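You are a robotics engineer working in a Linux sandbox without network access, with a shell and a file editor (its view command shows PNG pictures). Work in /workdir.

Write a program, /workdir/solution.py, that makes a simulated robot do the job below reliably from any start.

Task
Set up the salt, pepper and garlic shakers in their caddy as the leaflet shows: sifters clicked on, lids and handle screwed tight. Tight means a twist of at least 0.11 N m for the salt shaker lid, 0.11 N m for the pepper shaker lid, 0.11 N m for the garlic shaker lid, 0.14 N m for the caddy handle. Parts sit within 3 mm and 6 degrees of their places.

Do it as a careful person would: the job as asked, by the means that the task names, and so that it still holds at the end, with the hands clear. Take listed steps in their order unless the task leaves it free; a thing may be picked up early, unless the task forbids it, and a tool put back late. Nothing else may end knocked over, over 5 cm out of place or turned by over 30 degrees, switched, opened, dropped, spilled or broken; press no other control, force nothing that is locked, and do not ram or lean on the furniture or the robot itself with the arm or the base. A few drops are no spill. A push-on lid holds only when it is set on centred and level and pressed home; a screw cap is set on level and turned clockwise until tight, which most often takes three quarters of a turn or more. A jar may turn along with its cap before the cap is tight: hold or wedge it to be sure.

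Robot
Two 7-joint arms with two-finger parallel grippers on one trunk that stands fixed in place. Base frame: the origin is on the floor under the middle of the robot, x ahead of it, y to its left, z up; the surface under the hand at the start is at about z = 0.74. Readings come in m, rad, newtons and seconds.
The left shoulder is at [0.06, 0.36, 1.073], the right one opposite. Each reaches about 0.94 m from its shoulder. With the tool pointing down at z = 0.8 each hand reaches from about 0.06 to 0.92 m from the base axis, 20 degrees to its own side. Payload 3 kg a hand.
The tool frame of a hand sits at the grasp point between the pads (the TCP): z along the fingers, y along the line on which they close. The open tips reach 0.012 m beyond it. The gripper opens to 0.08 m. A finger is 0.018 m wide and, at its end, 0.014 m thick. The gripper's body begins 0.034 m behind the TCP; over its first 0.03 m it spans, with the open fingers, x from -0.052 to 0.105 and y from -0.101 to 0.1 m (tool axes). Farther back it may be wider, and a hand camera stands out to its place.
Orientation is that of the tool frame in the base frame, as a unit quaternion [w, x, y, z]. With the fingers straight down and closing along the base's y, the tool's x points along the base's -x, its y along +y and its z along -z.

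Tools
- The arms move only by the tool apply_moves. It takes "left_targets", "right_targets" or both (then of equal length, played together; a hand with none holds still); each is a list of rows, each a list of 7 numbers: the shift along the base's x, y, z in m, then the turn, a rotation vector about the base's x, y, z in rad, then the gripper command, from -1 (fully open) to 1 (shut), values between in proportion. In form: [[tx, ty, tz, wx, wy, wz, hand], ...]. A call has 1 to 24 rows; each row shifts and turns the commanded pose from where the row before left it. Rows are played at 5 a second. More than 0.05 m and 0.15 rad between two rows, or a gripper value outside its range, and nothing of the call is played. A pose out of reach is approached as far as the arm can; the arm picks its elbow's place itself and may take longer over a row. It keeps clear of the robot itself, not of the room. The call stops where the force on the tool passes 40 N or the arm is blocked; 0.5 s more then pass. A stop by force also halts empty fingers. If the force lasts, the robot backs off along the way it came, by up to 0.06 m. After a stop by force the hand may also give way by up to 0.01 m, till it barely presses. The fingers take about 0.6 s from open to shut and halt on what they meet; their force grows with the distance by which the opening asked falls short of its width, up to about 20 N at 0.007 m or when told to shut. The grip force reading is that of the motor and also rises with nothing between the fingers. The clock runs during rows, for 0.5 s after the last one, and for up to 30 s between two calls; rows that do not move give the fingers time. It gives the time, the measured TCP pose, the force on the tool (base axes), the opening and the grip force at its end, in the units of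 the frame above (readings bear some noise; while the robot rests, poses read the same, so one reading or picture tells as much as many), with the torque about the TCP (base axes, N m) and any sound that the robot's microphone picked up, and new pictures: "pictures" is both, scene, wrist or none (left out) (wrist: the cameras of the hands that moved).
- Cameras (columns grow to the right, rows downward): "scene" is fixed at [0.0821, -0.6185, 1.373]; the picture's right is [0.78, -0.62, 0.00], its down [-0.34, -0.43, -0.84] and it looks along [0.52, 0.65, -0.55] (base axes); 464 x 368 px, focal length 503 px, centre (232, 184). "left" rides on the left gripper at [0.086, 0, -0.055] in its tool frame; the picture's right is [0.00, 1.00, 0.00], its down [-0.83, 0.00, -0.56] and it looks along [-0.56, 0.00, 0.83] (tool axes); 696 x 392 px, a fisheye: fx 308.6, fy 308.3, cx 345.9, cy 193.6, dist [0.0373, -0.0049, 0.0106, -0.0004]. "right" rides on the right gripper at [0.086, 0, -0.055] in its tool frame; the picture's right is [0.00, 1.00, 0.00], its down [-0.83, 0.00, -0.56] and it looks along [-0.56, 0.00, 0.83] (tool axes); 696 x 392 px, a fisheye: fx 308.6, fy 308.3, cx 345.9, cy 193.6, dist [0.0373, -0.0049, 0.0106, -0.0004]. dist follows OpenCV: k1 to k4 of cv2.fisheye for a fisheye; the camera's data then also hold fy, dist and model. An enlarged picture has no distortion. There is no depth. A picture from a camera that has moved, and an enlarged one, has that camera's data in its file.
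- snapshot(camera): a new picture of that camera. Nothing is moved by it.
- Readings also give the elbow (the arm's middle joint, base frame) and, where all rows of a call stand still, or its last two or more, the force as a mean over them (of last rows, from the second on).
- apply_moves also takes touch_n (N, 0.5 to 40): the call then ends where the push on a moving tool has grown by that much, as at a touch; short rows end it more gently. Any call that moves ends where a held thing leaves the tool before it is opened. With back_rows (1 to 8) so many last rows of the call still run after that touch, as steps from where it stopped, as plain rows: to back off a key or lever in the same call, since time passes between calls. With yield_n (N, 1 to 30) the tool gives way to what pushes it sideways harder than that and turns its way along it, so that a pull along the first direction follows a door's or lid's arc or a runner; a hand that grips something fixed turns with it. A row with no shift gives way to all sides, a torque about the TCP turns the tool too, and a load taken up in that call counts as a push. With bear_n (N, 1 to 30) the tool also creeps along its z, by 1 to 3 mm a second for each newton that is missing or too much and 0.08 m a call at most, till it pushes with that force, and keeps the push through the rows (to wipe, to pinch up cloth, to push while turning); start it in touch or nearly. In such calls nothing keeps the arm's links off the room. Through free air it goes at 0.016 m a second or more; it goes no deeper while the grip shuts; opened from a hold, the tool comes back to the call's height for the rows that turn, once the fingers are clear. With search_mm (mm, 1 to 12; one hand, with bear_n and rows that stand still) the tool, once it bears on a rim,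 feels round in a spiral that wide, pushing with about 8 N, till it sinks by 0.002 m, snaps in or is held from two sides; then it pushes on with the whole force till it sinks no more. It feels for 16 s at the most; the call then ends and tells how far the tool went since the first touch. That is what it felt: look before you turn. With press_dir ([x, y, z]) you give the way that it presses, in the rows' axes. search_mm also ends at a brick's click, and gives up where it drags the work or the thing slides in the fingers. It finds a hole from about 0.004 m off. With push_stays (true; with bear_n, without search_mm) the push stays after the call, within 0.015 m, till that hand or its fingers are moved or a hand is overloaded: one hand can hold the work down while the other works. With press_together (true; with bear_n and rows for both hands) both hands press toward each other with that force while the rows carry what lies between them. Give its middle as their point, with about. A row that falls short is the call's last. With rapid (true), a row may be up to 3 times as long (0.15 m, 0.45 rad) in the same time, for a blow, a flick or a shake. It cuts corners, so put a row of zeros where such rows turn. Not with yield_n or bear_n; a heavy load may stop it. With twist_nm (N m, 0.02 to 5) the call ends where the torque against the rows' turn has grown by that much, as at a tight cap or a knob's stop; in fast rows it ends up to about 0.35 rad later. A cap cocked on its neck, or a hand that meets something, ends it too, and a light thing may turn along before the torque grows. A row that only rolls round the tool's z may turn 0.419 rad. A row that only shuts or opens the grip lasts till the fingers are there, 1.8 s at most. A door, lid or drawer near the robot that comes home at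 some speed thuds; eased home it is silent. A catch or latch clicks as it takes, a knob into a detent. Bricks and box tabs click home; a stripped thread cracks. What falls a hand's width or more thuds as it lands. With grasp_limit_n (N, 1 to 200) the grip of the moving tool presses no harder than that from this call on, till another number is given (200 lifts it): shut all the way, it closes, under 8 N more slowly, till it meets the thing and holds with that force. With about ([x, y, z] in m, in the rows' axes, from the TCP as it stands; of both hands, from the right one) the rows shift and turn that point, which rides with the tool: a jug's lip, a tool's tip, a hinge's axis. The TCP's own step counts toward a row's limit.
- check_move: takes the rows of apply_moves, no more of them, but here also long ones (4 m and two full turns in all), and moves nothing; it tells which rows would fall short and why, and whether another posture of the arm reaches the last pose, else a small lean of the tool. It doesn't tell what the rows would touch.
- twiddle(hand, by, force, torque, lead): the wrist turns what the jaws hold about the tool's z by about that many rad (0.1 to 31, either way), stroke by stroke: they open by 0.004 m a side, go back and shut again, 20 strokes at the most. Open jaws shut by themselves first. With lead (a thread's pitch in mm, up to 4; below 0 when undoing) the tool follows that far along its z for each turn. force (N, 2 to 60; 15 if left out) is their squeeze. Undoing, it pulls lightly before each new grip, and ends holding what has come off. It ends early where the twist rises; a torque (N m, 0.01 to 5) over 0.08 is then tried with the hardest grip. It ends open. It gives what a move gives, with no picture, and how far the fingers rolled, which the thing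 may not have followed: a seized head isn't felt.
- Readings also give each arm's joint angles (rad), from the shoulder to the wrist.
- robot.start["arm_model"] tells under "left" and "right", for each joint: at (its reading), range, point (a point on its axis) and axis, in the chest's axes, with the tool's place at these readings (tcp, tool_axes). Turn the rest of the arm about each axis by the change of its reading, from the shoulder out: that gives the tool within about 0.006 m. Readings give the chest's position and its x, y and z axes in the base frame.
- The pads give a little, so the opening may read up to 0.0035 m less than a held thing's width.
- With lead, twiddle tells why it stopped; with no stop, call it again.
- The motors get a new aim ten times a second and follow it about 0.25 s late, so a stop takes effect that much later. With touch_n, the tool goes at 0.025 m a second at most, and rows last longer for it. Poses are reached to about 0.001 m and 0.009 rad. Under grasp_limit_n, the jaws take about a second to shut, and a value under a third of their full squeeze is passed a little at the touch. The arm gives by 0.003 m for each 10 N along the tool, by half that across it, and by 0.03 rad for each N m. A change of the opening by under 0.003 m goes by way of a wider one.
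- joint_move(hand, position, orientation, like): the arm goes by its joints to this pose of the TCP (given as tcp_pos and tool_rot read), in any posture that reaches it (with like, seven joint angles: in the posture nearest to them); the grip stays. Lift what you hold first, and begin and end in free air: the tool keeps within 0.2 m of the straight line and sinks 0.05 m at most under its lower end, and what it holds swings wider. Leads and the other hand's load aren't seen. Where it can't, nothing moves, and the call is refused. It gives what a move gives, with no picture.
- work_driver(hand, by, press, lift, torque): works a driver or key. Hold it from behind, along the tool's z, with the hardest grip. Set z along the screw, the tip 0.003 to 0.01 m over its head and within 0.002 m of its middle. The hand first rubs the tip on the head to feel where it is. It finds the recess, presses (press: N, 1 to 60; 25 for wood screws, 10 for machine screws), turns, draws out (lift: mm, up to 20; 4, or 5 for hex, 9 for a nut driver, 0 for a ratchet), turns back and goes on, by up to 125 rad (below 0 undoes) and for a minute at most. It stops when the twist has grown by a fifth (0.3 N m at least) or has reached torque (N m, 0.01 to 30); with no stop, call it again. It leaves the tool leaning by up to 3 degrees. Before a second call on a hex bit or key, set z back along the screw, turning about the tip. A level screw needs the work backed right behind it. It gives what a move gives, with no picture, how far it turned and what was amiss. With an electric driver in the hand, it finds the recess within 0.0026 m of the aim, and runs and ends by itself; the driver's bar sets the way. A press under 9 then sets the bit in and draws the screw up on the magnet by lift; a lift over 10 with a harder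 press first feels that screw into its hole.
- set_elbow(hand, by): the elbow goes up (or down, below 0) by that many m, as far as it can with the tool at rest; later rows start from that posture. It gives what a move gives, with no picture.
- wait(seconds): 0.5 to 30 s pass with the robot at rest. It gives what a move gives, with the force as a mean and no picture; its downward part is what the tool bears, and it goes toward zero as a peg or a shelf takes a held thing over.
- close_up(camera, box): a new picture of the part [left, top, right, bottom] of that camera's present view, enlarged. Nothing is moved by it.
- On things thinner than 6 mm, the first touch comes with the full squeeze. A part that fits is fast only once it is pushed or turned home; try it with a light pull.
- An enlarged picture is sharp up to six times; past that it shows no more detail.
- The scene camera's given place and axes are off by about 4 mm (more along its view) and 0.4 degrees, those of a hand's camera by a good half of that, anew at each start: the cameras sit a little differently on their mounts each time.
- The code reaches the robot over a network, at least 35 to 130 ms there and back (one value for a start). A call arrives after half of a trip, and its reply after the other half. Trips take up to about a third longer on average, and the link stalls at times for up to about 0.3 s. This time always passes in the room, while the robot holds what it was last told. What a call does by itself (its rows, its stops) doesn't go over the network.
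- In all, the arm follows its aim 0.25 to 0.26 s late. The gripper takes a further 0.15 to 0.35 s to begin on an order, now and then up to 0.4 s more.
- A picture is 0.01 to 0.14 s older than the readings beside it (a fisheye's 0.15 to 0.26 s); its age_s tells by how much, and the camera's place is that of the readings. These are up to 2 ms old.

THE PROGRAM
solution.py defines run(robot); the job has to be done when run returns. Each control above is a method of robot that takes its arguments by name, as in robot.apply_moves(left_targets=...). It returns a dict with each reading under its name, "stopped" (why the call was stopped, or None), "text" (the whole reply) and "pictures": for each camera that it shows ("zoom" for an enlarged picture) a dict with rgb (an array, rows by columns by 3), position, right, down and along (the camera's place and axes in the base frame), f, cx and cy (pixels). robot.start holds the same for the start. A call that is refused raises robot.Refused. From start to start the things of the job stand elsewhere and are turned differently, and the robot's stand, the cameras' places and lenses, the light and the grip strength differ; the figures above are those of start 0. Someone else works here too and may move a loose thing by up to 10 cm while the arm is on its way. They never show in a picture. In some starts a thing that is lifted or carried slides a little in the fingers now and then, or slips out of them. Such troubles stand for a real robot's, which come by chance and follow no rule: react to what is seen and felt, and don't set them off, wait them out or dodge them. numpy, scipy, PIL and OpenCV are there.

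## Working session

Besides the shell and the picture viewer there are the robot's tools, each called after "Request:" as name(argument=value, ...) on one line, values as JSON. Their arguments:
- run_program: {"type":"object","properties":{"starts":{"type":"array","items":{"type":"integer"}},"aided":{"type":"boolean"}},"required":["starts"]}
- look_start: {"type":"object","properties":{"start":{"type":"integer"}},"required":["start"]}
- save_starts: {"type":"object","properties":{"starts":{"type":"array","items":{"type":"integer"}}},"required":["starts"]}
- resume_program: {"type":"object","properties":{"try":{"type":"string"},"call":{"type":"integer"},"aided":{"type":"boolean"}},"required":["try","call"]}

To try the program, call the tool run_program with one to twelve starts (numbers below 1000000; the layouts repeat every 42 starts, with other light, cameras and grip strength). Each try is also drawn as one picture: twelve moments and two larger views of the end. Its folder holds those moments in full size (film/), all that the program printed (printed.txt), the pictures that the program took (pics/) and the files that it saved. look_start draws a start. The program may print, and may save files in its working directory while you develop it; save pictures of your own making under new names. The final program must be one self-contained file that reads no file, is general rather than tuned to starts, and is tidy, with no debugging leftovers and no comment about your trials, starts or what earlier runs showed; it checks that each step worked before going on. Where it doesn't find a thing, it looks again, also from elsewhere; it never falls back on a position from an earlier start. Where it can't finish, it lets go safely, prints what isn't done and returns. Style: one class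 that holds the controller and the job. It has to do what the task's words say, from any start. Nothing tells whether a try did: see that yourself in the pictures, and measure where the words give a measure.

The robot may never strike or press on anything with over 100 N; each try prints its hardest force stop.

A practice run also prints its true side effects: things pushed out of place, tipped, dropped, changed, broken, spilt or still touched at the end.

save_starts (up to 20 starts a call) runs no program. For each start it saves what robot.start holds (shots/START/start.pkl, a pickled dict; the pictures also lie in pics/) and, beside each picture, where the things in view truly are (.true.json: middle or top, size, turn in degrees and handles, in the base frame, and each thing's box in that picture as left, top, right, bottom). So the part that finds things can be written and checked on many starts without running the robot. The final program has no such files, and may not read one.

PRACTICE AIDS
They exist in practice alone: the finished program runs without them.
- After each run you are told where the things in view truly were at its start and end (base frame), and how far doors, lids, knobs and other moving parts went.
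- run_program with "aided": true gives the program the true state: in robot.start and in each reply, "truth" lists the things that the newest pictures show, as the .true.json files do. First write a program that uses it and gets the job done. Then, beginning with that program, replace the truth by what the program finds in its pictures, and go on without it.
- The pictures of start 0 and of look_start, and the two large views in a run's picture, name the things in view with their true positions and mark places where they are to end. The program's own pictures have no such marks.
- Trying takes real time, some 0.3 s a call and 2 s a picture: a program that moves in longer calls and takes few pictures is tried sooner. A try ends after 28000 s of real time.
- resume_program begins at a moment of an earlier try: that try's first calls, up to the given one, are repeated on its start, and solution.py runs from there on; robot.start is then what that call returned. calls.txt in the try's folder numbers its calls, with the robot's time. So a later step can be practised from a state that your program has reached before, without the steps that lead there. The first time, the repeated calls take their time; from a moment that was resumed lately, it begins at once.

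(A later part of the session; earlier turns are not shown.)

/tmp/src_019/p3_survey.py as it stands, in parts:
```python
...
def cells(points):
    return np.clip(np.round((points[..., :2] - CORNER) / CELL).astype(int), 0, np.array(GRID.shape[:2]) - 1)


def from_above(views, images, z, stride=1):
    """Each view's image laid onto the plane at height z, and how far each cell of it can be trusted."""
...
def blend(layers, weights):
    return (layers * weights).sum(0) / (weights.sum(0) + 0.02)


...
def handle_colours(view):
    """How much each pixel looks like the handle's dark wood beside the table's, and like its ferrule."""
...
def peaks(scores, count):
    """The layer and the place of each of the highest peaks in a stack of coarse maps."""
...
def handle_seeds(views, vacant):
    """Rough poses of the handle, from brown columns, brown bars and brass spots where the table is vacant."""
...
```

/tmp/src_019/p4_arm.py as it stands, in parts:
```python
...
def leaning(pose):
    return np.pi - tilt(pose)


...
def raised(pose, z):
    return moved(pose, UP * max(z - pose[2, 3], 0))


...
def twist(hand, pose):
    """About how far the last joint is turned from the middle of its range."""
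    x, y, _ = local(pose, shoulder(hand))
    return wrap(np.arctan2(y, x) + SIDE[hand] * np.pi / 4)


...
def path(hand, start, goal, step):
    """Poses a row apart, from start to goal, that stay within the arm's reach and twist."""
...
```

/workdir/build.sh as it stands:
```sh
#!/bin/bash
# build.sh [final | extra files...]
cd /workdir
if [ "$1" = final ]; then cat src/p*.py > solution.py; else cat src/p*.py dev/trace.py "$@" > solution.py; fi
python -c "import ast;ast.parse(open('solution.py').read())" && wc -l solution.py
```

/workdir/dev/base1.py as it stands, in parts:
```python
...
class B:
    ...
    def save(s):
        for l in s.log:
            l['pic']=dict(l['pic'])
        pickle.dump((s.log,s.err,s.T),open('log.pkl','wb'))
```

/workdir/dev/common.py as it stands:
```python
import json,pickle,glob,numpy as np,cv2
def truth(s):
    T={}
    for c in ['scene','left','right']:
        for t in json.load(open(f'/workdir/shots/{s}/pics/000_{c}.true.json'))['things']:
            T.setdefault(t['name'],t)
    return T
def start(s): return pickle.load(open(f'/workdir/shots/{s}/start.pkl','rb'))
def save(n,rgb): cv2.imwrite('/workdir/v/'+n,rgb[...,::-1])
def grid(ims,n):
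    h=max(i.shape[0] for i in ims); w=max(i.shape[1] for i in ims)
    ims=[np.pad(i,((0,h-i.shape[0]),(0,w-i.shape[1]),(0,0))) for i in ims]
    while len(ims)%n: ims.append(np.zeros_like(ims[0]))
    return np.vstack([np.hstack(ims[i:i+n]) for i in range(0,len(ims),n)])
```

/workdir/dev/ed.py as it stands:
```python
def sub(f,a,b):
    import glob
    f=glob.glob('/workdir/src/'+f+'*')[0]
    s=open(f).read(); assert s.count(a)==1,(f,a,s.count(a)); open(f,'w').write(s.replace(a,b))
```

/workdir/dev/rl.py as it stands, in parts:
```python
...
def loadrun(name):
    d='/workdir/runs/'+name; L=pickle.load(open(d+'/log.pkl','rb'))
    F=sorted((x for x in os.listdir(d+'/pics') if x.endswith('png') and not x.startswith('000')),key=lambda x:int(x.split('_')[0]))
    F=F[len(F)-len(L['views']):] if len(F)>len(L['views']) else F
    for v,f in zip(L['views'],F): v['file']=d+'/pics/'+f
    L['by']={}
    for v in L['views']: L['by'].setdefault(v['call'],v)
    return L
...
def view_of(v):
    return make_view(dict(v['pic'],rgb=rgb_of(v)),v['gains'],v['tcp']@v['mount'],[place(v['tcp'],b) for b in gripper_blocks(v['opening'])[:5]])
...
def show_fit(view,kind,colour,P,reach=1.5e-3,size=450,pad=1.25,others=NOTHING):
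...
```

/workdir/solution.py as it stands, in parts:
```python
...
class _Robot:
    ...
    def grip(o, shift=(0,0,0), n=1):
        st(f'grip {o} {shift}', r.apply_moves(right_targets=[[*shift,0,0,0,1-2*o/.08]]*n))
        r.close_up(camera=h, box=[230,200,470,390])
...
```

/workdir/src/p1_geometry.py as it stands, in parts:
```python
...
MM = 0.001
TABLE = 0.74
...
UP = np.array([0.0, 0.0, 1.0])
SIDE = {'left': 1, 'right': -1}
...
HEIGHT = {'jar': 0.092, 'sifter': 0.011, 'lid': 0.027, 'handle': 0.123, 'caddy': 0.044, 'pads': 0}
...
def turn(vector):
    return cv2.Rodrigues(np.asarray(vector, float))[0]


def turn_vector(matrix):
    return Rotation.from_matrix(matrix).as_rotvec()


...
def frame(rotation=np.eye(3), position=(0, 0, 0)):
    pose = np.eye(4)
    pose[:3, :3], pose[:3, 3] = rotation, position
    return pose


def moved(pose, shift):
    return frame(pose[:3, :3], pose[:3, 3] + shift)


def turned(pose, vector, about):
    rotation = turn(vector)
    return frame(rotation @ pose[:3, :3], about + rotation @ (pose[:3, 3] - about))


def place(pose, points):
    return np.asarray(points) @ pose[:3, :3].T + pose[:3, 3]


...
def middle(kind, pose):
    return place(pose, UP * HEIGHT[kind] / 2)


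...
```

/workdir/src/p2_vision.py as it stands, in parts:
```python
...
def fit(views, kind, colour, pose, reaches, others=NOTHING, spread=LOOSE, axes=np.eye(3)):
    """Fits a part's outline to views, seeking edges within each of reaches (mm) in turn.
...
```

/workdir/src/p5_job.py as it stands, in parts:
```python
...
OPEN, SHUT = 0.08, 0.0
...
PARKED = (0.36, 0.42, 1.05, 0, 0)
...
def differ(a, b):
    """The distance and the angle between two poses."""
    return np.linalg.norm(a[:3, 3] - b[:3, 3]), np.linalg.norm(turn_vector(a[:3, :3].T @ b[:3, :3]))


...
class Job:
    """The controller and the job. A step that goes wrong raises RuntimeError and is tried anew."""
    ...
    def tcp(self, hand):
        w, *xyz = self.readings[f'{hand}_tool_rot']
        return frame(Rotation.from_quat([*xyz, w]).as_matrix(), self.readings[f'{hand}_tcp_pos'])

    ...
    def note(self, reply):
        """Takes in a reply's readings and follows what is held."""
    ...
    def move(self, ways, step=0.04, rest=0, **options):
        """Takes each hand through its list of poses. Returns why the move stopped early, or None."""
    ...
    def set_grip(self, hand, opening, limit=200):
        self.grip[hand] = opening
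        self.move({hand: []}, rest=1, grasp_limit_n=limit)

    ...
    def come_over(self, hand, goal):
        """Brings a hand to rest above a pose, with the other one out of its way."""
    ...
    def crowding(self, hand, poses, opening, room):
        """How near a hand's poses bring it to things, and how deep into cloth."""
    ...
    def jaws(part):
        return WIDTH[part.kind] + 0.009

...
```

Request:
resume_program(try="022_start111", call=211, aided=true)

```text
start 111: the program ran to its end; ended at 467 s after 4 calls; force stops 0; side effects: none; picture: runs/023_start111/film.png
truly, at the start (base frame, m): iron caddy middle [0.632, 0.077, 0.762], turned 2.0 degrees; salt shaker middle [0.789, 0.126, 0.786], turned -76.0 degrees; pepper shaker middle [0.469, 0.195, 0.786], turned 138.0 degrees; garlic shaker middle [0.813, 0.042, 0.786], turned -89.0 degrees; salt sifter middle [0.743, -0.254, 0.752], turned -15.0 degrees; salt shaker lid middle [0.589, -0.236, 0.76], turned 37.0 degrees; pepper sifter middle [0.645, -0.164, 0.754], turned -85.0 degrees; pepper shaker lid middle [0.73, -0.19, 0.762], turned -169.0 degrees; garlic sifter middle [0.592, -0.116, 0.754], turned 77.0 degrees; garlic shaker lid middle [0.722, -0.058, 0.762], turned -38.0 degrees; caddy handle middle [0.661, -0.082, 0.81], turned -17.0 degrees; shaker lid board middle [0.72, -0.147, 0.759], turned -90.0 degrees; orange t-shirt middle [0.826, -0.383, 0.772], its own corners (two of the hem, then the upper outer ends) [[0.819, -0.304, 0.741], [0.828, -0.376, 0.741], [0.726, -0.431, 0.741], [0.901, -0.328, 0.741]], the middle of its top edge [0.802, -0.467, 0.745], 20% lying open; shaker jar board middle [0.724, 0.282, 0.759], turned -92.0 degrees; teal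 towel middle [0.784, 0.503, 0.765], its own corners [[0.908, 0.478, 0.744], [0.811, 0.512, 0.741], [0.658, 0.552, 0.741], [0.808, 0.578, 0.741]], 19% lying open; seasoning leaflet middle [0.989, -0.024, 0.873], turned -91.0 degrees
truly, at the end (base frame, m): iron caddy middle [0.632, 0.077, 0.762], turned 2.0 degrees; salt shaker middle [0.56, 0.065, 0.797], turned 92.0 degrees; pepper shaker middle [0.632, 0.068, 0.797], turned -179.0 degrees; garlic shaker middle [0.704, 0.07, 0.797], turned -89.0 degrees; salt sifter middle [0.56, 0.065, 0.84], turned 87.0 degrees; salt shaker lid middle [0.56, 0.065, 0.84], turned 33.0 degrees; pepper sifter middle [0.632, 0.068, 0.84], turned 178.0 degrees; pepper shaker lid middle [0.632, 0.068, 0.836], turned 6.0 degrees; garlic sifter middle [0.704, 0.07, 0.84], turned 78.0 degrees; garlic shaker lid middle [0.704, 0.07, 0.836], turned 119.0 degrees; caddy handle middle [0.661, -0.082, 0.81], turned -17.0 degrees; shaker lid board middle [0.72, -0.147, 0.759], turned -90.0 degrees; shaker jar board middle [0.724, 0.282, 0.759], turned -92.0 degrees; seasoning leaflet middle [0.989, -0.024, 0.873], turned -91.0 degrees
b)
    ~~~~~~~~~~~~~~~~~~~~~~~~~~~~~~~~~~~~^^^^^
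  File "solution.py", line 1768, in experiment
    grip(.064); st('wait', r.wait(seconds=2)); grip(.072); grip(.08); grip(.08,(0,0,.004)); grip(.08,(0,0,.004))
                           ~~~~~~^^^^^^^^^^^
  File "solution.py", line 1693, in call
    h = hs[0]; _p(f"   #{_N[0]} [{s.t:.0f}] {n[:7]} {h} p{r[h+'_tcp_pos']} F{r[h+'_force']} M{r[h+'_ft_torque']} w{r[h+'_opening']}", (r['stopped'] or '').split(';')[0][:130].replace('the force on the tool changed by as much as was asked', 'touch'), *ex)
        ~~^^^
IndexError: list index out of range
```

```bash
cd /workdir; cut -c1-250 runs/023_start111/log.txt | head -4; sed -i "s/h = hs\[0\]; _p/h = (hs + ['right'])[0]; _p/" dev/trace.py; ls runs/023_start111/pics | tail -5
```

```text
start w 0.0418 g 30.9 F [0.1, 0.0, 1.4] M [-0.02, 0.01, -0.01] [0.5563, 0.0625, 0.8453] [([0.559, 0.064, 0.797], 1), ([0.558, 0.064, 0.841], 1)]
grip 0.064 (0, 0, 0) w 0.0639 g 0.1 F [0.7, 0.0, -0.4] M [-0.04, -0.01, -0.02] [0.5563, 0.0626, 0.8462] [([0.56, 0.065, 0.797], 0), ([0.56, 0.065, 0.84], 0)]
Traceback (most recent call last):
  File "solution.py", line 1751, in run
244_zoom.json
244_zoom.png
246_zoom.json
246_zoom.png
```

```bash
cd /workdir && cat > dev/x5.py <<'E'

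def experiment(job):
    global _p
    p0 = _p; r = job.robot; h = 'right'; rng = np.random.default_rng(1)
    _p = lambda *a: None
    def st(tag):
        rep = job.readings; t = _T.get('salt shaker'), _T.get('salt shaker lid')
        p0(tag, 'w', rep[h+'_opening'], 'F', rep[h+'_force'], 'M', rep[h+'_ft_torque'], rep[h+'_tcp_pos'], [(x['centre'], x['tilt']) for x in t if x])
    T0 = job.tcp(h); seat = np.array([.559, .065, .84]); job.grip[h] = .052
    job.set_grip(h, .052); n = 0
    for i in range(130):
        c = np.array(_T['salt shaker lid']['centre'])
        T = frame(T0[:3, :3], [*c[:2], .846]); T = turned(T, UP * rng.uniform(-.3, .3), T[:3, 3])
        off = rng.uniform(-.006, .006); T = moved(T, T[:3, 0] * off)
        job.move({h: [T]}); job.set_grip(h, SHUT)
        job.move({h: [moved(T, UP * .006)]})
        job.move({h: [moved(T, UP * -.006 + rng.uniform(-.002, .002, 3) * [1, 1, 0])]}, touch_n=6)
        job.set_grip(h, .064)
        l = _T['salt shaker lid']
        if np.linalg.norm(np.subtract(l['centre'], seat)) > .004 or l['tilt'] > 3:
            st(f'CLING {i} off {off:.4f}'); r.close_up(camera=h, box=[230,200,470,390]); n += 1
            job.note(r.wait(seconds=1)); st('wait')
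            job.set_grip(h, .072); st('72'); job.set_grip(h, .08); st('80')
            if n > 3 or np.linalg.norm(np.subtract(_T['salt shaker lid']['centre'], seat)) > .004: break
        if i % 20 == 0: st(i)
    _p = p0
E
./build.sh dev/x5.py
```

```text
1782 solution.py
```

Request:
resume_program(try="022_start111", call=211, aided=true)

```text
start 111: the program ran to its end; ended at 1215 s after 651 calls; force stops 0; side effects: none; picture: runs/024_start111/film.png
truly, at the start (base frame, m): iron caddy middle [0.632, 0.077, 0.762], turned 2.0 degrees; salt shaker middle [0.789, 0.126, 0.786], turned -76.0 degrees; pepper shaker middle [0.469, 0.195, 0.786], turned 138.0 degrees; garlic shaker middle [0.813, 0.042, 0.786], turned -89.0 degrees; salt sifter middle [0.743, -0.254, 0.752], turned -15.0 degrees; salt shaker lid middle [0.589, -0.236, 0.76], turned 37.0 degrees; pepper sifter middle [0.645, -0.164, 0.754], turned -85.0 degrees; pepper shaker lid middle [0.73, -0.19, 0.762], turned -169.0 degrees; garlic sifter middle [0.592, -0.116, 0.754], turned 77.0 degrees; garlic shaker lid middle [0.722, -0.058, 0.762], turned -38.0 degrees; caddy handle middle [0.661, -0.082, 0.81], turned -17.0 degrees; shaker lid board middle [0.72, -0.147, 0.759], turned -90.0 degrees; orange t-shirt middle [0.826, -0.383, 0.772], its own corners (two of the hem, then the upper outer ends) [[0.819, -0.304, 0.741], [0.828, -0.376, 0.741], [0.726, -0.431, 0.741], [0.901, -0.328, 0.741]], the middle of its top edge [0.802, -0.467, 0.745], 20% lying open; shaker jar board middle [0.724, 0.282, 0.759], turned -92.0 degrees; teal towel middle [0.784, 0.503, 0.765], its own corners [[0.908, 0.478, 0.744], [0.811, 0.512, 0.741], [0.658, 0.552, 0.741], [0.808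, 0.578, 0.741]], 19% lying open; seasoning leaflet middle [0.989, -0.024, 0.873], turned -91.0 degrees
truly, at the end (base frame, m): iron caddy middle [0.632, 0.077, 0.762], turned 2.0 degrees; salt shaker middle [0.56, 0.064, 0.797], turned 92.0 degrees; pepper shaker middle [0.632, 0.068, 0.797], turned -179.0 degrees; garlic shaker middle [0.704, 0.07, 0.797], turned -89.0 degrees; salt sifter middle [0.56, 0.064, 0.84], turned 87.0 degrees; salt shaker lid middle [0.56, 0.064, 0.84], turned 27.0 degrees; pepper shaker lid middle [0.632, 0.068, 0.836], turned 6.0 degrees; garlic shaker lid middle [0.704, 0.07, 0.836], turned 119.0 degrees; caddy handle middle [0.661, -0.082, 0.81], turned -17.0 degrees; shaker lid board middle [0.72, -0.147, 0.759], turned -90.0 degrees; shaker jar board middle [0.724, 0.282, 0.759], turned -92.0 degrees; seasoning leaflet middle [0.989, -0.024, 0.873], turned -91.0 degrees
```

```bash
cd /workdir; cut -c1-220 runs/024_start111/log.txt | head -30;  sed -n '/^#2[3-9] \|^#3[0-9] /,/^#5[0-9] /p' runs/022_start114/log.txt | cut -c1-200 | head -36
```

```text
0 w 0.0643 F [1.3, -0.2, -0.4] M [0.03, 0.01, 0.0] [0.5502, 0.0664, 0.8472] [([0.559, 0.066, 0.797], 0), ([0.559, 0.066, 0.84], 0)]
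20 w 0.0643 F [0.0, -0.4, -0.1] M [0.0, -0.01, -0.02] [0.5613, 0.0663, 0.8452] [([0.561, 0.066, 0.797], 0), ([0.561, 0.066, 0.84], 0)]
40 w 0.0642 F [0.3, 0.5, 0.7] M [0.0, 0.0, -0.01] [0.5628, 0.0659, 0.8468] [([0.561, 0.065, 0.797], 0), ([0.561, 0.065, 0.84], 0)]
60 w 0.0643 F [0.8, 0.1, -0.6] M [0.0, -0.01, 0.05] [0.5601, 0.0633, 0.8462] [([0.559, 0.064, 0.797], 0), ([0.559, 0.064, 0.84], 0)]
80 w 0.0643 F [-0.6, 0.5, -0.7] M [0.01, 0.0, 0.02] [0.5553, 0.0618, 0.8455] [([0.56, 0.064, 0.797], 0), ([0.56, 0.064, 0.84], 0)]
100 w 0.0641 F [-0.6, 0.1, -0.2] M [0.02, -0.03, 0.02] [0.5641, 0.0695, 0.8466] [([0.56, 0.066, 0.797], 0), ([0.56, 0.066, 0.84], 0)]
120 w 0.0642 F [-0.6, 0.5, 0.8] M [0.04, -0.02, 0.02] [0.5648, 0.0675, 0.8466] [([0.561, 0.066, 0.797], 0), ([0.561, 0.066, 0.84], 0)]
truth {'iron caddy': ([0.632, 0.077, 0.762], 0, 2.0), 'salt shaker': ([0.56, 0.064, 0.797], 0, 92.0), 'pepper shaker': ([0.632, 0.068, 0.797], 0, -179.0), 'garlic shaker': ([0.704, 0.07, 0.797], 0, -89.0), 'salt sifter':
end 1215.0 cpu 3 wall 2237 elbow 0.36 0.23
#29 [72] advance ======== pepper shaker
  #29 plan pepper shaker c10.8 left lying_goals h28.0 lam-90 lean2 tw-1.03 st0.498  1.5s
#29 [72] approach pepper shaker
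  #31 find caddy handle LOST none s0.22 
  #32 inspect at(632.7 473.1 763.0) t90.0 ERR(-0.3 1.1 -0.0) tt90 ty176.0 s0.80 
  #32 plan pepper shaker c10.8 left lying_goals h28.0 lam-90 lean0 tw-1.03 st0.502  1.5s
  #34 inspect at(632.7 473.0 761.9) t89.2 ERR(-0.3 1.0 -1.1) tt90 ty176.0 s0.89 
   #35 [84] apply_m left p[0.6332, 0.4553, 0.7686] F[0.6, -0.5, 0.1] M[0.03, 0.02, -0.03] w0.0547 
   #36 [85] apply_m left p[0.6311, 0.4551, 0.7614] F[-0.4, -0.6, 0.0] M[-0.01, -0.04, -0.02] w0.0547 
  #36 reach_for off(-0.2 0.1 -0.2)  
  #37 set_grip 0.0458  
  #40 find caddy handle LOST none s0.36 
  #41 measure_held True at(421.2 -82.4 917.1) t90.4 ERR(-0.8 0.6 -0.9) tt91 ty-90.0 tcp-in-part(-0.3 1.0 28.1) axis[ 0.9999 -0.003   0.0128] s0.72 
** #42 moved caddy handle [0.486, -0.105, 0.801] -> [0.504, -0.173, 0.755] tilt 0->88 (last seen #41)
   #43 [98] apply_m left p[0.4377, -0.0803, 0.7674] F[0.8, 0.5, -1.3] M[0.01, -0.01, 0.0] w0.0458 
   #44 [99] apply_m left p[0.4375, -0.0802, 0.7614] F[-0.1, 0.1, -0.1] M[-0.02, 0.01, -0.02] w0.0458 stopped in row 2 (left hand): touch
  #44 lower True off(-0.4 0.1 -0.6)  
  #45 set_grip 0.0666  
#46 [102] advance ======== pepper shaker
  #46 plan pepper shaker c6.3 left standing_goals h65.0 lam38 lean52 tw-0.70 st0.434  
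#46 [102] approach pepper shaker
  #49 find caddy handle LOST none s0.31 
  #50 inspect at(419.7 -80.5 762.0) t88.8 ERR(-0.3 -0.5 -1.0) tt90 ty-90.0 s0.80 
  #50 plan pepper shaker c6.0 left standing_goals h65.0 lam38 lean51 tw-0.71 st0.433  
  #52 inspect at(420.1 -80.2 763.0) t90.0 ERR(0.1 -0.2 0.0) tt90 ty-90.0 s0.83 
   #53 [117] apply_m left p[0.3965, -0.0822, 0.7688] F[0.1, -0.1, 1.0] M[0.01, -0.02, -0.02] w0.0548 
   #54 [118] apply_m left p[0.4015, -0.0797, 0.7628] F[-0.4, -0.4, -0.4] M[0.02, 0.0, -0.03] w0.0548 
  #54 reach_for off(0.4 0.4 -0.2)  
  #55 set_grip 0.0457  
  #58 find caddy handle LOST none s0.28 
  #59 measure_held True at(418.3 -180.3 940.9) t0.6 ERR(0.3 -1.3 0.9) tt0 ty0.0 tcp-in-part(-0.0 -0.6 64.5) axis[-0.6    -0.0015 -0.8   ] s0.75 
   #61 [130] apply_m left p[0.4193, -0.1778, 0.8101] F[0.1, 0.3, -1.7] M[-0.05, 0.01, 0.02] w0.0457 
   #62 [131] apply_m left p[0.4208, -0.18, 0.8051] F[-0.2, 0.5, 0.2] M[-0.02, -0.04, 0.01] w0.0457 stopped in row 2 (left hand): touch
  #62 lower True off(0.8 -0.6 0.6)  
  #63 set_grip 0.0666  
#64 [134] advance ======== pepper shaker
```

```bash
cd /workdir/dev && sed -n 1,12p ../runs/022_start114/log.txt | cut -c1-120; cat > t53.py <<'E'
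# t53.py run name : the survey views around a part, with the fit from truth
from rl import *
L=loadrun(sys.argv[1]); name=sys.argv[2].replace('_',' ')
J=Job(SimpleNamespace(start={})); p=next(p for p in J.parts if p.name==name)
V=[view_of(v) for v in L['views'][:6]]; t=L['views'][5]['truth'][name]; print(t)
P=frame(position=np.array(t['centre'])-UP*HEIGHT[p.kind]/2)
Q,s=fit(V,p.kind,p.colour,P,(4,3,2,1.5)); print(s,middle(p.kind,Q),[round(fit([v],p.kind,p.colour,Q,(1.5,))[1],2) for v in V])
if p.kind=='handle':
    for S in handle_seeds(V,lambda p:np.ones(p.shape[:-1],bool))[:4]: print(S[:3,3])
ims=[show_fit(v,p.kind,p.colour,Q,size=260,pad=2) for v in V]
if p.kind=='handle':
    for v in V:
        w=SimpleNamespace(**vars(v)); b,br=handle_colours(v); w.rgb=np.dstack([b,br,b])*255; ims.append(show_fit(w,p.kind,p.colour,Q,size=260,pad=2))
save('a.png',grid(ims,6))
E
OMP_NUM_THREADS=1 python t53.py 022_start114 caddy_handle
```

```text
  #9 survey 
      caddy  at(630.2 124.0 762.0) t0.0 ERR(0.2 -1.0 -0.0) tt0 ty-90.0
      salt shaker  at(584.3 249.1 790.0) t29.3 ERR(0.3 -1.9 -0.0) tt31 ty-84.0
      pepper shaker  at(632.9 471.8 761.7) t90.8 ERR(-0.1 -0.2 -1.3) tt90 ty176.0
      garlic shaker  at(442.7 325.7 786.0) t0.0 ERR(-0.3 -1.3 -0.0) tt0 ty-52.0
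      salt sifter  at(650.3 -195.7 754.5) t0.0 ERR(0.3 -0.7 0.5) tt0 ty-162.0
      pepper sifter  at(775.6 146.8 745.5) t0.0 ERR(-0.4 -1.2 0.5) tt0 ty-34.0
      garlic sifter  at(632.3 -110.4 754.5) t0.0 ERR(0.3 -0.4 0.5) tt0 ty129.0
      salt shaker lid  at(719.9 -42.6 763.3) t0.5 ERR(-0.1 -0.6 1.3) tt0 ty91.0
      pepper shaker lid  at(558.5 -53.0 763.1) t2.0 ERR(0.5 -1.0 1.1) tt0 ty-4.0
      garlic shaker lid  at(759.2 60.6 754.3) t0.8 ERR(0.2 -0.4 1.3) tt0 ty-86.0
      caddy handle LOST none s0.93 33.9s
{'name': 'caddy handle', 'centre': [0.486, -0.105, 0.801], 'size': [0.03, 0.03, 0.123], 'yaw': -166.0, 'tilt': 0, 'foot_top_z': [0.74, 0.863], 'call': 9}
0.6018354205537425 [ 0.4869 -0.1064  0.8019] [np.float64(0.77), np.float64(0.7), 0.0, np.float64(0.68), 0.0, np.float64(0.21)]
[ 0.815 -0.56   0.742]
[ 0.885 -0.6    0.742]
[0.69  0.41  0.742]
[ 0.85  -0.58   0.742]
```

View /workdir/v/a.png

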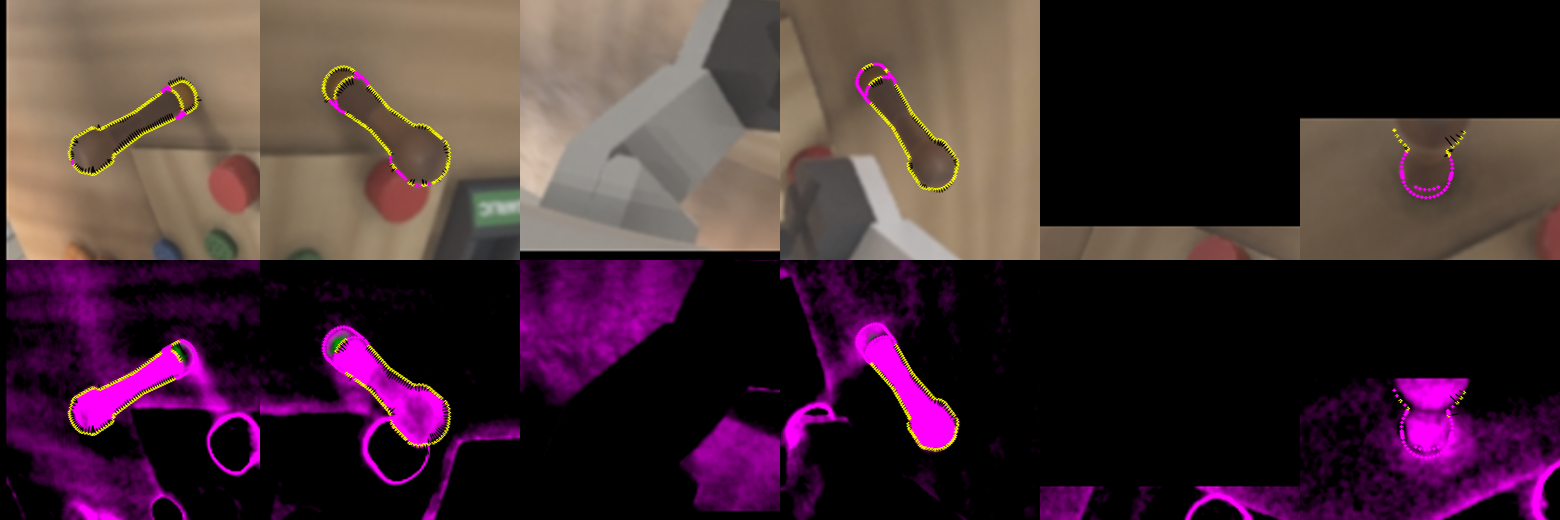

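```bash
cd /workdir/dev && cat > t54.py <<'E'
from rl import *
L=loadrun(sys.argv[1]); V=[view_of(v) for v in L['views'][:6]]; t=L['views'][5]['truth']['caddy handle']
brown,brass=zip(*map(handle_colours,V))
def ridges(images,z):
    level=blend(*from_above(V,images,TABLE+z,2)); return level-cv2.blur(level,(11,11))
lv=[ridges(brown,z) for z in np.arange(.018,.12,.02)]
m=np.mean(lv,0); mn=np.min(lv,0)
layers,w=from_above(V,[v.rgb for v in V],TABLE,2)
top=(layers*w[...,None]).sum(0)/(w.sum(0)[...,None]+.02)
i,j=cells(np.array(t['centre']))//2
print(m[i-1:i+2,j-1:j+2].max(),mn[i-1:i+2,j-1:j+2].max())
for S in (m,mn): print([(s[:2].round(3).tolist()) for k,s in peaks(S.copy()[None],10)], S.max())
g=lambda a: np.dstack([np.clip(a*255,0,255)]*3)
ims=[cv2.resize(np.clip(x,0,255).astype('u1')[::-1,::-1].copy(),None,fx=2.5,fy=2.5) for x in (top,g(m/m.max()),g(mn/mn.max()),g(w.sum(0)/3))]
save('a.png',grid(ims,2))
E
OMP_NUM_THREADS=1 python t54.py 022_start114
```

```text
0.49998236 0.41539413
[[0.815, -0.56], [0.885, -0.6], [0.69, 0.41], [0.85, -0.58], [0.48, -0.105], [0.735, 0.41], [0.66, 0.41], [0.78, -0.54], [0.915, -0.62], [0.61, 0.41]] 0.5697817
[[0.84, -0.575], [0.885, -0.6], [0.81, -0.555], [0.485, -0.1], [0.77, -0.535], [0.69, 0.41], [0.635, 0.41], [0.73, 0.41], [0.6, 0.41], [0.43, 0.355]] 0.5056114
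```

View /workdir/v/a.png

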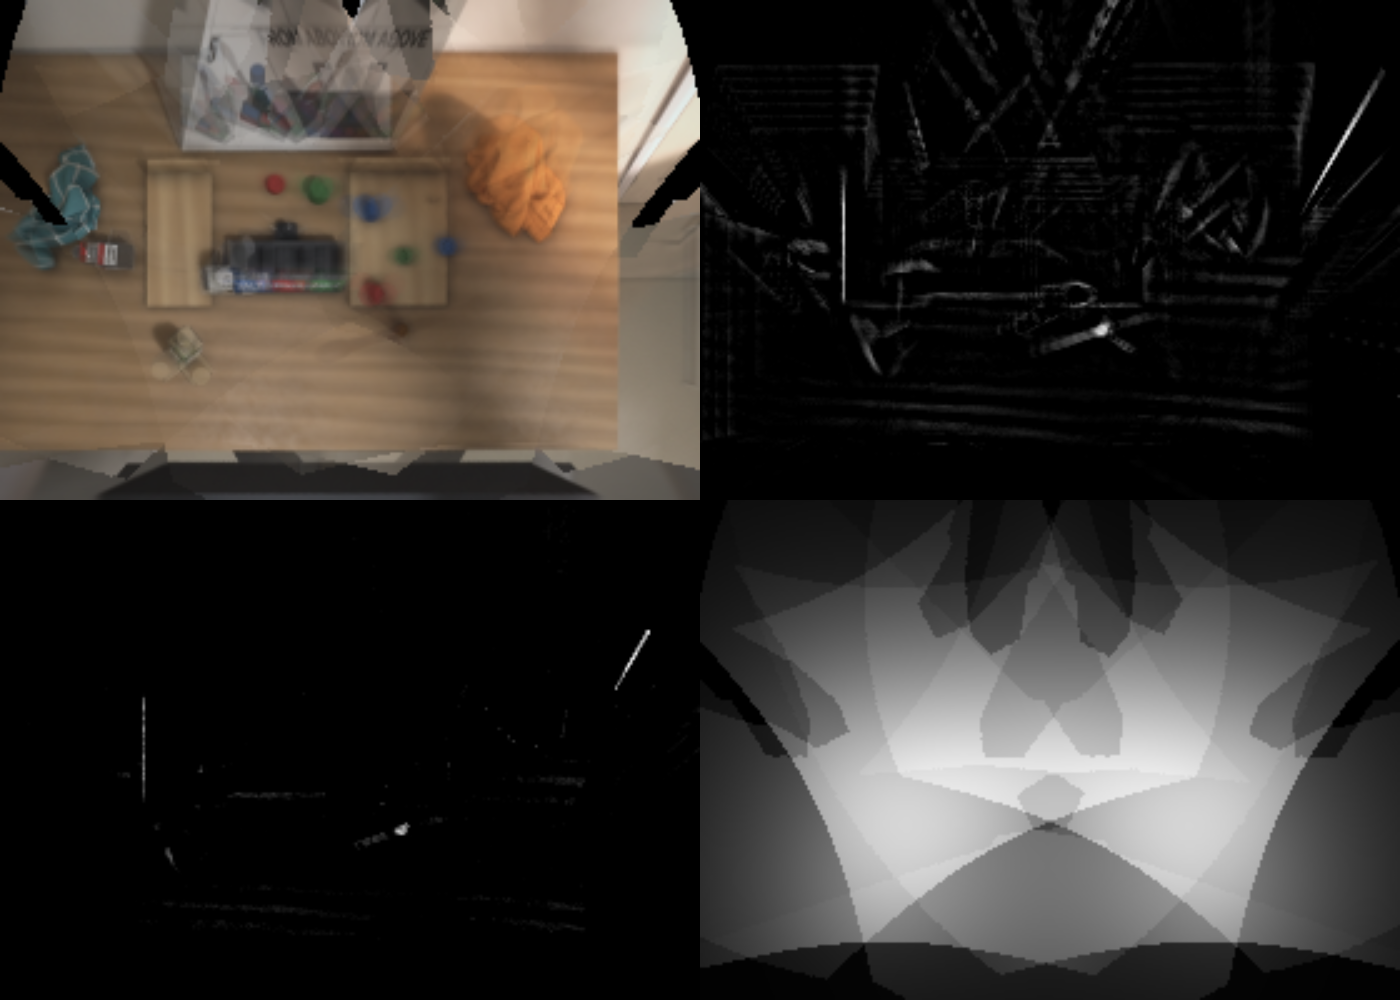

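```bash
cd /workdir && sed -n '/^#2[3-5][0-9] .*======== caddy handle/,$p' runs/022_start114/log.txt | cut -c1-330 | grep -v '^   #2[67][0-69]\|^!! #27\|^   #27' | head -60 | cut -c1-300
```

```text
#245 [558] advance ======== caddy handle
   #248 [566] joint_m left p[0.36, 0.4201, 1.0502] F[0.2, 1.1, 0.0] M[0.01, 0.03, -0.01] w0.0646 
  #248 plan caddy handle c8.0 right standing_goals h109.8 lam45 lean45 tw-2.00 st0.415  4.0s
#248 [566] approach caddy handle
  #251 inspect at(505.2 -171.2 754.5) t86.7 ERR(0.2 -0.2 0.5) tt89 ty-166.0 s0.73 
  #251 plan caddy handle c6.3 right standing_goals h110.2 lam38 lean49 tw-1.92 st0.440  3.4s
  #253 inspect at(505.3 -171.5 754.9) t87.5 ERR(0.3 -0.5 0.9) tt89 ty-166.0 s0.76 
   #254 [583] apply_m right p[0.5212, -0.2252, 0.7659] F[0.0, -0.4, 1.5] M[0.02, 0.0, 0.02] w0.0391 
   #255 [584] apply_m right p[0.5171, -0.2178, 0.759] F[-0.3, -0.1, -0.3] M[0.03, -0.02, 0.02] w0.0391 
  #255 reach_for off(-0.4 0.7 -0.5)  
  #256 set_grip 0.0291  
  #261 measure_held True at(421.1 322.9 955.6) t1.0 ERR(0.1 0.9 -0.4) tt2 ty-10.0 tcp-in-part(3.9 0.1 110.2) axis[-0.6265 -0.0038 -0.7794] s0.84 
  #264 lower True off(-0.7 -0.3 -0.7)  
  #265 set_grip 0.0509  
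#266 [601] advance ======== caddy handle
  #266 plan caddy handle c1.9 right seat_goals h108.5 lam-0 lean0 tw0.22 st0.681  1.2s
#266 [601] approach caddy handle
   #267 [605] apply_m right p[0.4203, 0.3187, 0.9297] F[-0.1, -0.3, 0.7] M[-0.02, 0.0, -0.03] w0.0389  right hand out of reach, approached as far as the arm can: row 8 (row 8: the arm would meet the other arm; short by 0.0 m and 0.122 rad)
!! #267 [605] go: the right hand did not arrive: None best 0.00
#267 [605] advance ======== caddy handle
  #267 plan caddy handle c1.7 right seat_goals h108.5 lam-0 lean0 tw-0.30 st0.681  1.3s
#267 [605] approach caddy handle
   #268 [607] apply_m right p[0.4202, 0.3188, 0.9297] F[0.3, -1.8, -0.4] M[-0.02, 0.02, -0.02] w0.0389  right hand out of reach, approached as far as the arm can: row 2 (row 2: the arm would meet the other arm; short by 0.003 m and 0.105 rad)
!! #268 [607] go: the right hand did not arrive: None best 0.00
#268 [607] advance ======== caddy handle
  #268 plan caddy handle c1.8 right seat_goals h108.5 lam-0 lean0 tw0.75 st0.681  1.3s
#268 [607] approach caddy handle
!! #269 [610] go: the right hand did not arrive: None best 0.00
#269 [610] advance ======== caddy handle
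  #269 plan caddy handle c1.8 right seat_goals h108.5 lam-0 lean0 tw-0.82 st0.681  1.3s
#269 [610] approach caddy handle
#270 [612] advance ======== caddy handle
  #270 plan caddy handle c1.9 right seat_goals h108.5 lam-0 lean0 tw1.27 st0.681  1.3s
#270 [612] approach caddy handle
#271 [614] advance ======== caddy handle
  #271 plan caddy handle c1.9 right seat_goals h108.5 lam-0 lean0 tw-1.35 st0.681  1.4s
#271 [614] approach caddy handle
#272 [616] advance ======== caddy handle
  #272 plan caddy handle c2.0 right seat_goals h108.5 lam-0 lean0 tw1.79 st0.681  1.4s
#272 [616] approach caddy handle
#273 [619] advance ======== caddy handle
  #273 plan caddy handle c2.1 right seat_goals h108.5 lam-0 lean0 tw-1.87 st0.681  1.5s
#273 [619] approach caddy handle
#274 [621] advance ======== caddy handle
  #274 plan caddy handle c2.4 right seat_goals h108.5 lam-0 lean0 tw2.32 st0.681  1.4s
#274 [621] approach caddy handle
#275 [624] advance ======== caddy handle
  #275 plan caddy handle c2.5 right seat_goals h108.5 lam-0 lean0 tw-2.40 st0.681  1.4s
#275 [624] approach caddy handle
#276 [626] advance ======== caddy handle
  #276 plan caddy handle c3.1 left seat_goals h108.5 lam-0 lean0 tw0.90 st0.273  1.7s
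#276 [626] approach caddy handle
  #280 inspect at(419.5 318.2 801.5) t0.0 ERR(-0.5 0.2 0.5) tt0 ty-10.0 s0.76 
  #280 plan caddy handle c2.1 left seat_goals h108.5 lam-0 lean0 tw0.90 st0.274  1.3s
  #282 inspect at(419.5 318.1 801.5) t0.0 ERR(-0.5 0.1 0.5) tt0 ty-10.0 s0.81 
   #283 [641] apply_m left p[0.4174, 0.3164, 0.8575] F[-0.9, 0.0, 0.5] M[-0.03, -0.01, 0.02] w0.0386 
   #284 [642] apply_m left p[0.4204, 0.3186, 0.8481] F[-0.2, 0.1, 1.1] M[0.02, 0.01, 0.02] w0.0386 
  #284 reach_for off(0.9 0.5 -0.4)  
  #285 set_grip 0.0292  
  #289 measure_held True at(680.4 123.9 957.5) t0.6 ERR(-0.6 -0.1 -0.5) tt0 ty-10.0 tcp-in-part(0.2 1.4 108.2) axis[ 0.0086  0.0072 -0.9999] s0.71 
```

```bash
cd /workdir && python - <<'E'
import sys; sys.path.insert(0,'dev')
from ed import sub
sub('p3',"        return free * (level - cv2.blur(level, (11, 11)))\n","        return free * (cv2.blur(level, (3, 3)) - cv2.blur(level, (11, 11)))\n")
sub('p3',"peaks(np.mean(levels, 0)[None], 4)]","peaks(np.mean(levels, 0)[None], 6)]")
sub('p3',"peaks(cv2.blur(ridges(brass, 0.016), (3, 3))[None], 2)","peaks(ridges(brass, 0.016)[None], 2)")
sub('p5',"""        effort = 0.5 * min(differ(self.tcp(hand), poses[0])[1], 0.6) + 0.5 * (hand != self.active)
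        return (self.crowding(hand, poses, opening, room) + 3 * vain ** 2 + effort + 0.02 * wound ** 4 + lean ** 2
""","""        effort = 0.5 * min(differ(self.tcp(hand), poses[0])[1], 0.6) + 0.5 * (hand != self.active)
        apart = np.hypot(*(place(poses[0], [0 * UP, -0.2 * UP])[:, :2] * [1, -SIDE[hand]] - PARKED[:2]).T).min()
        return (self.crowding(hand, poses, opening, room) + 3 * vain ** 2 + effort + 0.02 * wound ** 4 + lean ** 2
                + np.interp(apart, [0.2, 0.3], [20, 0])
""")
sub('p5',"""        for thing in (self.caddy, part):
            if thing.lost:
""","""        for thing in self.parts:
            if thing.lost and (thing is self.caddy or thing is part or thing.searches < 2):
""")
sub('p5',"min(self.jaws(part) + np.array([0, 0.004, 0.008, 0.012]),","min(np.arange(self.jaws(part), OPEN + MM, 0.004).clip(0, OPEN),")
E
cd dev; OMP_NUM_THREADS=1 python - <<'E'
from rl import *
out=[]
for run,n in (('022_start112',22),('022_start118',26),('022_start114',22)):
    L=loadrun(run); o=[]; last=None
    for c,v in sorted(L['by'].items()):
        if last is None or v['hand']!=last['hand'] or differ(v['tcp'],last['tcp'])[0]>.04:
            if c>9: o.append((v['hand'],[round(float(x),3) for x in (*v['tcp'][:3,3],*turn_vector(v['tcp'][:3,:3]))]))
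        last=v
    out+=o[:n]
open('x4.py','w').write('''
POSES=%r
def experiment(job):
    for i,(h,p) in enumerate(POSES):
        T=raised(frame(turn(p[3:]),p[:3]),0.98)
        try: job.come_over(h,T)
        except RuntimeError as e: _p('!!',e)
        e=job.readings[h+'_elbow']; s=f"{i} {h} {p[:2]} lean{np.degrees(leaning(T)):.0f} z{T[:2,2].round(1)} tw{twist(h,T):.1f} elbow {np.round(e,2)} q{np.round(job.readings[h+'_joint angles'],1)}"
        if abs(e[1])>.44:
            t=job.robot.t; job.note(job.robot.set_elbow(hand=h,by=.2)); s+=f" -> {np.round(job.readings[h+'_elbow'],2)} {job.robot.t-t:.1f}s d{differ(job.tcp(h),T)[1]:.3f} q{np.round(job.readings[h+'_joint angles'],1)}"
        _p(s)
'''%out)
E
cd .. && ./build.sh dev/x4.py; cd dev; (OMP_NUM_THREADS=1 python t44.py '01[69]_start*' handle > /tmp/a.txt & OMP_NUM_THREADS=1 python t44.py '022_start*' handle > /tmp/b.txt;  OMP_NUM_THREADS=1 python t44.py '0[01][0-5]_start*' handle >> /tmp/b.txt; wait; cat /tmp/a.txt /tmp/b.txt | awk '{print $1,$3,$5,$9,$10,$11,$12,$13}' | paste - - -)
```

```text
1769 solution.py
016_start43 1/1 0.70     	016_start44 1/1 0.50     	016_start45 1/1 0.72     
016_start46 1/1 0.63     	016_start47 1/1 0.66     	016_start48 1/1 0.72     
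016_start49 1/1 0.53     	016_start50 1/1 0.64     	016_start51 1/1 0.54     
016_start54 1/1 0.68     	016_start58 1/1 0.66     	016_start67 1/1 0.59     
019_start101 1/1 0.51 t0 s0.51 e3.8 dt0 	019_start102 1/1 0.69     	019_start103 1/1 0.69     
019_start104 1/1 0.51     	019_start105 1/1 0.65     	019_start106 1/1 0.61     
019_start107 1/1 0.63     	019_start108 1/1 0.66     	019_start110 1/1 0.66     
019_start97 1/1 0.70     	019_start98 1/1 0.79     	019_start99 1/1 0.60     
022_start111 1/1 0.70     	022_start112 1/1 0.60     	022_start113 1/1 0.66     
022_start114 1/1 0.60     	022_start115 1/1 0.50     	022_start116 1/1 0.73     
022_start117 1/1 0.73     	022_start118 1/1 0.63     	022_start119 1/1 0.55     
022_start120 1/1 0.73     	022_start121 1/1 0.61     	022_start122 1/1 0.62     
013_start10 1/1 0.69     	013_start11 1/1 0.74     	013_start34 1/1 0.58     
013_start35 1/1 0.56     	015_start53 1/1 0.79     	015_start58 1/1 0.69     
015_start67 1/1 0.59     	015_start76 1/1 0.62     	015_start77 1/1 0.54     
015_start83 1/1 0.77     		
```

Request:
run_program(starts=[114], aided=true)

```text
start 114: the program ran to its end; ended at 221 s after 85 calls; force stops 0; side effects: none; picture: runs/025_start114/film.png
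truly, at the start (base frame, m): iron caddy middle [0.63, 0.125, 0.762], turned -90.0 degrees; salt shaker middle [0.584, 0.251, 0.79], turned -84.0 degrees; pepper shaker middle [0.633, 0.472, 0.763], turned 176.0 degrees; garlic shaker middle [0.443, 0.327, 0.786], turned -52.0 degrees; salt sifter middle [0.65, -0.195, 0.754], turned -162.0 degrees; salt shaker lid middle [0.72, -0.042, 0.762], turned 91.0 degrees; pepper sifter middle [0.776, 0.148, 0.745], turned -34.0 degrees; pepper shaker lid middle [0.558, -0.052, 0.762], turned -4.0 degrees; garlic sifter middle [0.632, -0.11, 0.754], turned 129.0 degrees; garlic shaker lid middle [0.759, 0.061, 0.753], turned -86.0 degrees; caddy handle middle [0.486, -0.105, 0.801], turned -166.0 degrees; shaker jar board middle [0.67, 0.34, 0.759], turned -90.0 degrees; shaker lid board middle [0.67, -0.097, 0.759], turned -90.0 degrees; seasoning leaflet middle [0.94, 0.125, 0.873], turned -90.0 degrees; teal towel middle [0.735, 0.552, 0.765], its own corners [[0.858, 0.528, 0.744], [0.762, 0.562, 0.741], [0.608, 0.602, 0.741], [0.758, 0.628, 0.741]], 19% lying open; orange t-shirt middle [0.776, -0.333, 0.772], its own corners (two of the hem, then the upper outer ends) [[0.769, -0.254, 0.741], [0.778, -0.326, 0.741], [0.676, -0.382, 0.741], [0.851, -0.278, 0.741]], the middle of its top edge [0.751, -0.417, 0.745], 20% lying open
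truly, at the end (base frame, m): iron caddy middle [0.63, 0.125, 0.762], turned -90.0 degrees; salt shaker middle [0.584, 0.251, 0.79], turned -84.0 degrees; pepper shaker middle [0.633, 0.472, 0.763], turned 176.0 degrees; garlic shaker middle [0.443, 0.327, 0.786], turned -52.0 degrees; salt sifter middle [0.65, -0.195, 0.754], turned -162.0 degrees; salt shaker lid middle [0.72, -0.042, 0.762], turned 91.0 degrees; pepper sifter middle [0.776, 0.148, 0.745], turned -34.0 degrees; pepper shaker lid middle [0.558, -0.052, 0.762], turned -4.0 degrees; garlic sifter middle [0.632, -0.11, 0.754], turned 129.0 degrees; garlic shaker lid middle [0.759, 0.061, 0.753], turned -86.0 degrees; caddy handle middle [0.486, -0.105, 0.801], turned -166.0 degrees; shaker lid board middle [0.67, -0.097, 0.759], turned -90.0 degrees; shaker jar board middle [0.67, 0.34, 0.759], turned -90.0 degrees; seasoning leaflet middle [0.94, 0.125, 0.873], turned -90.0 degrees
```

```bash
cd /workdir && d=$(ls -d runs/*_start114 | tail -1); grep -v '^truth\|^   #' $d/log.txt | cut -c1-230 | grep -B1 -e '->' | head -50; tail -1 $d/log.txt
```

```text
40 right [0.44, 0.025] lean0 z[-0. -0.] tw-1.6 elbow [ 0.14 -0.28  1.38] q[ 0.6  0.1  0.2  2.2 -0.   0.8  0.8]
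41 left [0.453, 0.03] lean15 z[-0.2 -0.2] tw-1.0 elbow [0.25 0.45 1.32] q[ 2.3 -0.7 -1.6  2.3 -0.5  1.  -1.4] -> [0.18 0.36 1.38] 1.4s d0.005 q[ 2.4 -0.2 -1.7  2.3  0.   0.9 -1.8]
--
43 left [0.822, 0.025] lean15 z[ 0.2 -0.1] tw0.6 elbow [0.38 0.37 1.13] q[ 2.9 -1.4 -1.6  1.2 -1.4  1.4  0.1]
44 left [0.539, 0.087] lean0 z[ 0. -0.] tw0.5 elbow [0.33 0.51 1.18] q[ 2.3 -1.3 -1.5  2.1 -1.2  1.5  0.5] -> [0.18 0.33 1.38] 2.4s d0.006 q[ 2.8 -0.2 -2.3  2.2 -0.2  0.9 -0.1]
--
47 left [0.568, -0.011] lean0 z[ 0. -0.] tw1.0 elbow [0.36 0.42 1.18] q[ 2.7 -1.2 -1.5  1.8 -1.3  1.5  0.9]
48 left [0.587, 0.207] lean29 z[-0.   0.5] tw-0.3 elbow [0.33 0.49 1.2 ] q[ 2.4 -1.2 -1.5  1.9 -1.3  2.  -0.3] -> [0.23 0.36 1.35] 2.0s d0.005 q[ 2.8 -0.3 -2.3  2.  -0.7  1.3 -0.6]
--
51 left [0.618, 0.197] lean0 z[-0.  0.] tw-0.5 elbow [0.23 0.43 1.34] q[ 2.4 -0.5 -2.   2.  -0.5  1.  -0.9]
52 left [0.629, 0.458] lean2 z[ 0. -0.] tw-1.0 elbow [0.18 0.5  1.35] q[ 1.8 -0.5 -1.9  2.1 -0.5  0.9 -1.5] -> [0.19 0.46 1.36] 1.2s d0.005 q[ 2.  -0.3 -2.2  2.1 -0.3  0.9 -1.6]
53 left [0.632, 0.455] lean0 z[ 0. -0.] tw-1.0 elbow [0.19 0.46 1.36] q[ 2.1 -0.3 -2.2  2.  -0.3  0.9 -1.6] -> [0.19 0.43 1.36] 1.2s d0.007 q[ 2.3 -0.3 -2.4  2.1 -0.2  0.9 -1.7]
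--
58 left [0.42, -0.182] lean0 z[0. 0.] tw1.8 elbow [0.38 0.36 1.16] q[ 2.9 -1.3 -1.6  1.9 -1.3  1.1  0.8]
59 left [0.622, 0.126] lean0 z[0. 0.] tw-0.4 elbow [0.33 0.51 1.17] q[ 2.4 -1.3 -1.5  1.8 -1.3  1.5 -0.5] -> [0.25 0.37 1.34] 2.0s d0.003 q[ 2.7 -0.4 -2.3  1.9 -0.4  1.  -0.9]
--
65 left [0.648, -0.185] lean7 z[ 0.  -0.1] tw0.2 elbow [0.37 0.37 1.15] q[ 2.9 -1.3 -1.6  1.5 -1.3  1.5 -0.3]
66 left [0.62, 0.196] lean8 z[ 0.  -0.1] tw-0.2 elbow [0.29 0.58 1.15] q[ 2.1 -1.4 -1.5  2.  -1.3  1.4 -0.2] -> [0.22 0.44 1.35] 1.9s d0.004 q[ 2.3 -0.4 -1.9  2.1 -0.4  0.8 -0.7]
--
68 left [0.775, 0.148] lean0 z[-0.  0.] tw0.7 elbow [0.35 0.37 1.22] q[ 2.9 -1.  -2.2  1.2 -0.8  1.4  0.2]
69 left [0.621, 0.122] lean0 z[-0.  0.] tw-0.4 elbow [0.3  0.46 1.28] q[ 2.4 -0.8 -1.8  1.9 -0.9  1.2 -0.6] -> [0.24 0.36 1.34] 1.5s d0.008 q[ 2.8 -0.4 -2.4  1.9 -0.3  1.  -0.9]
end 220.8 cpu 1 wall 195 elbow 0.58 0.42
```

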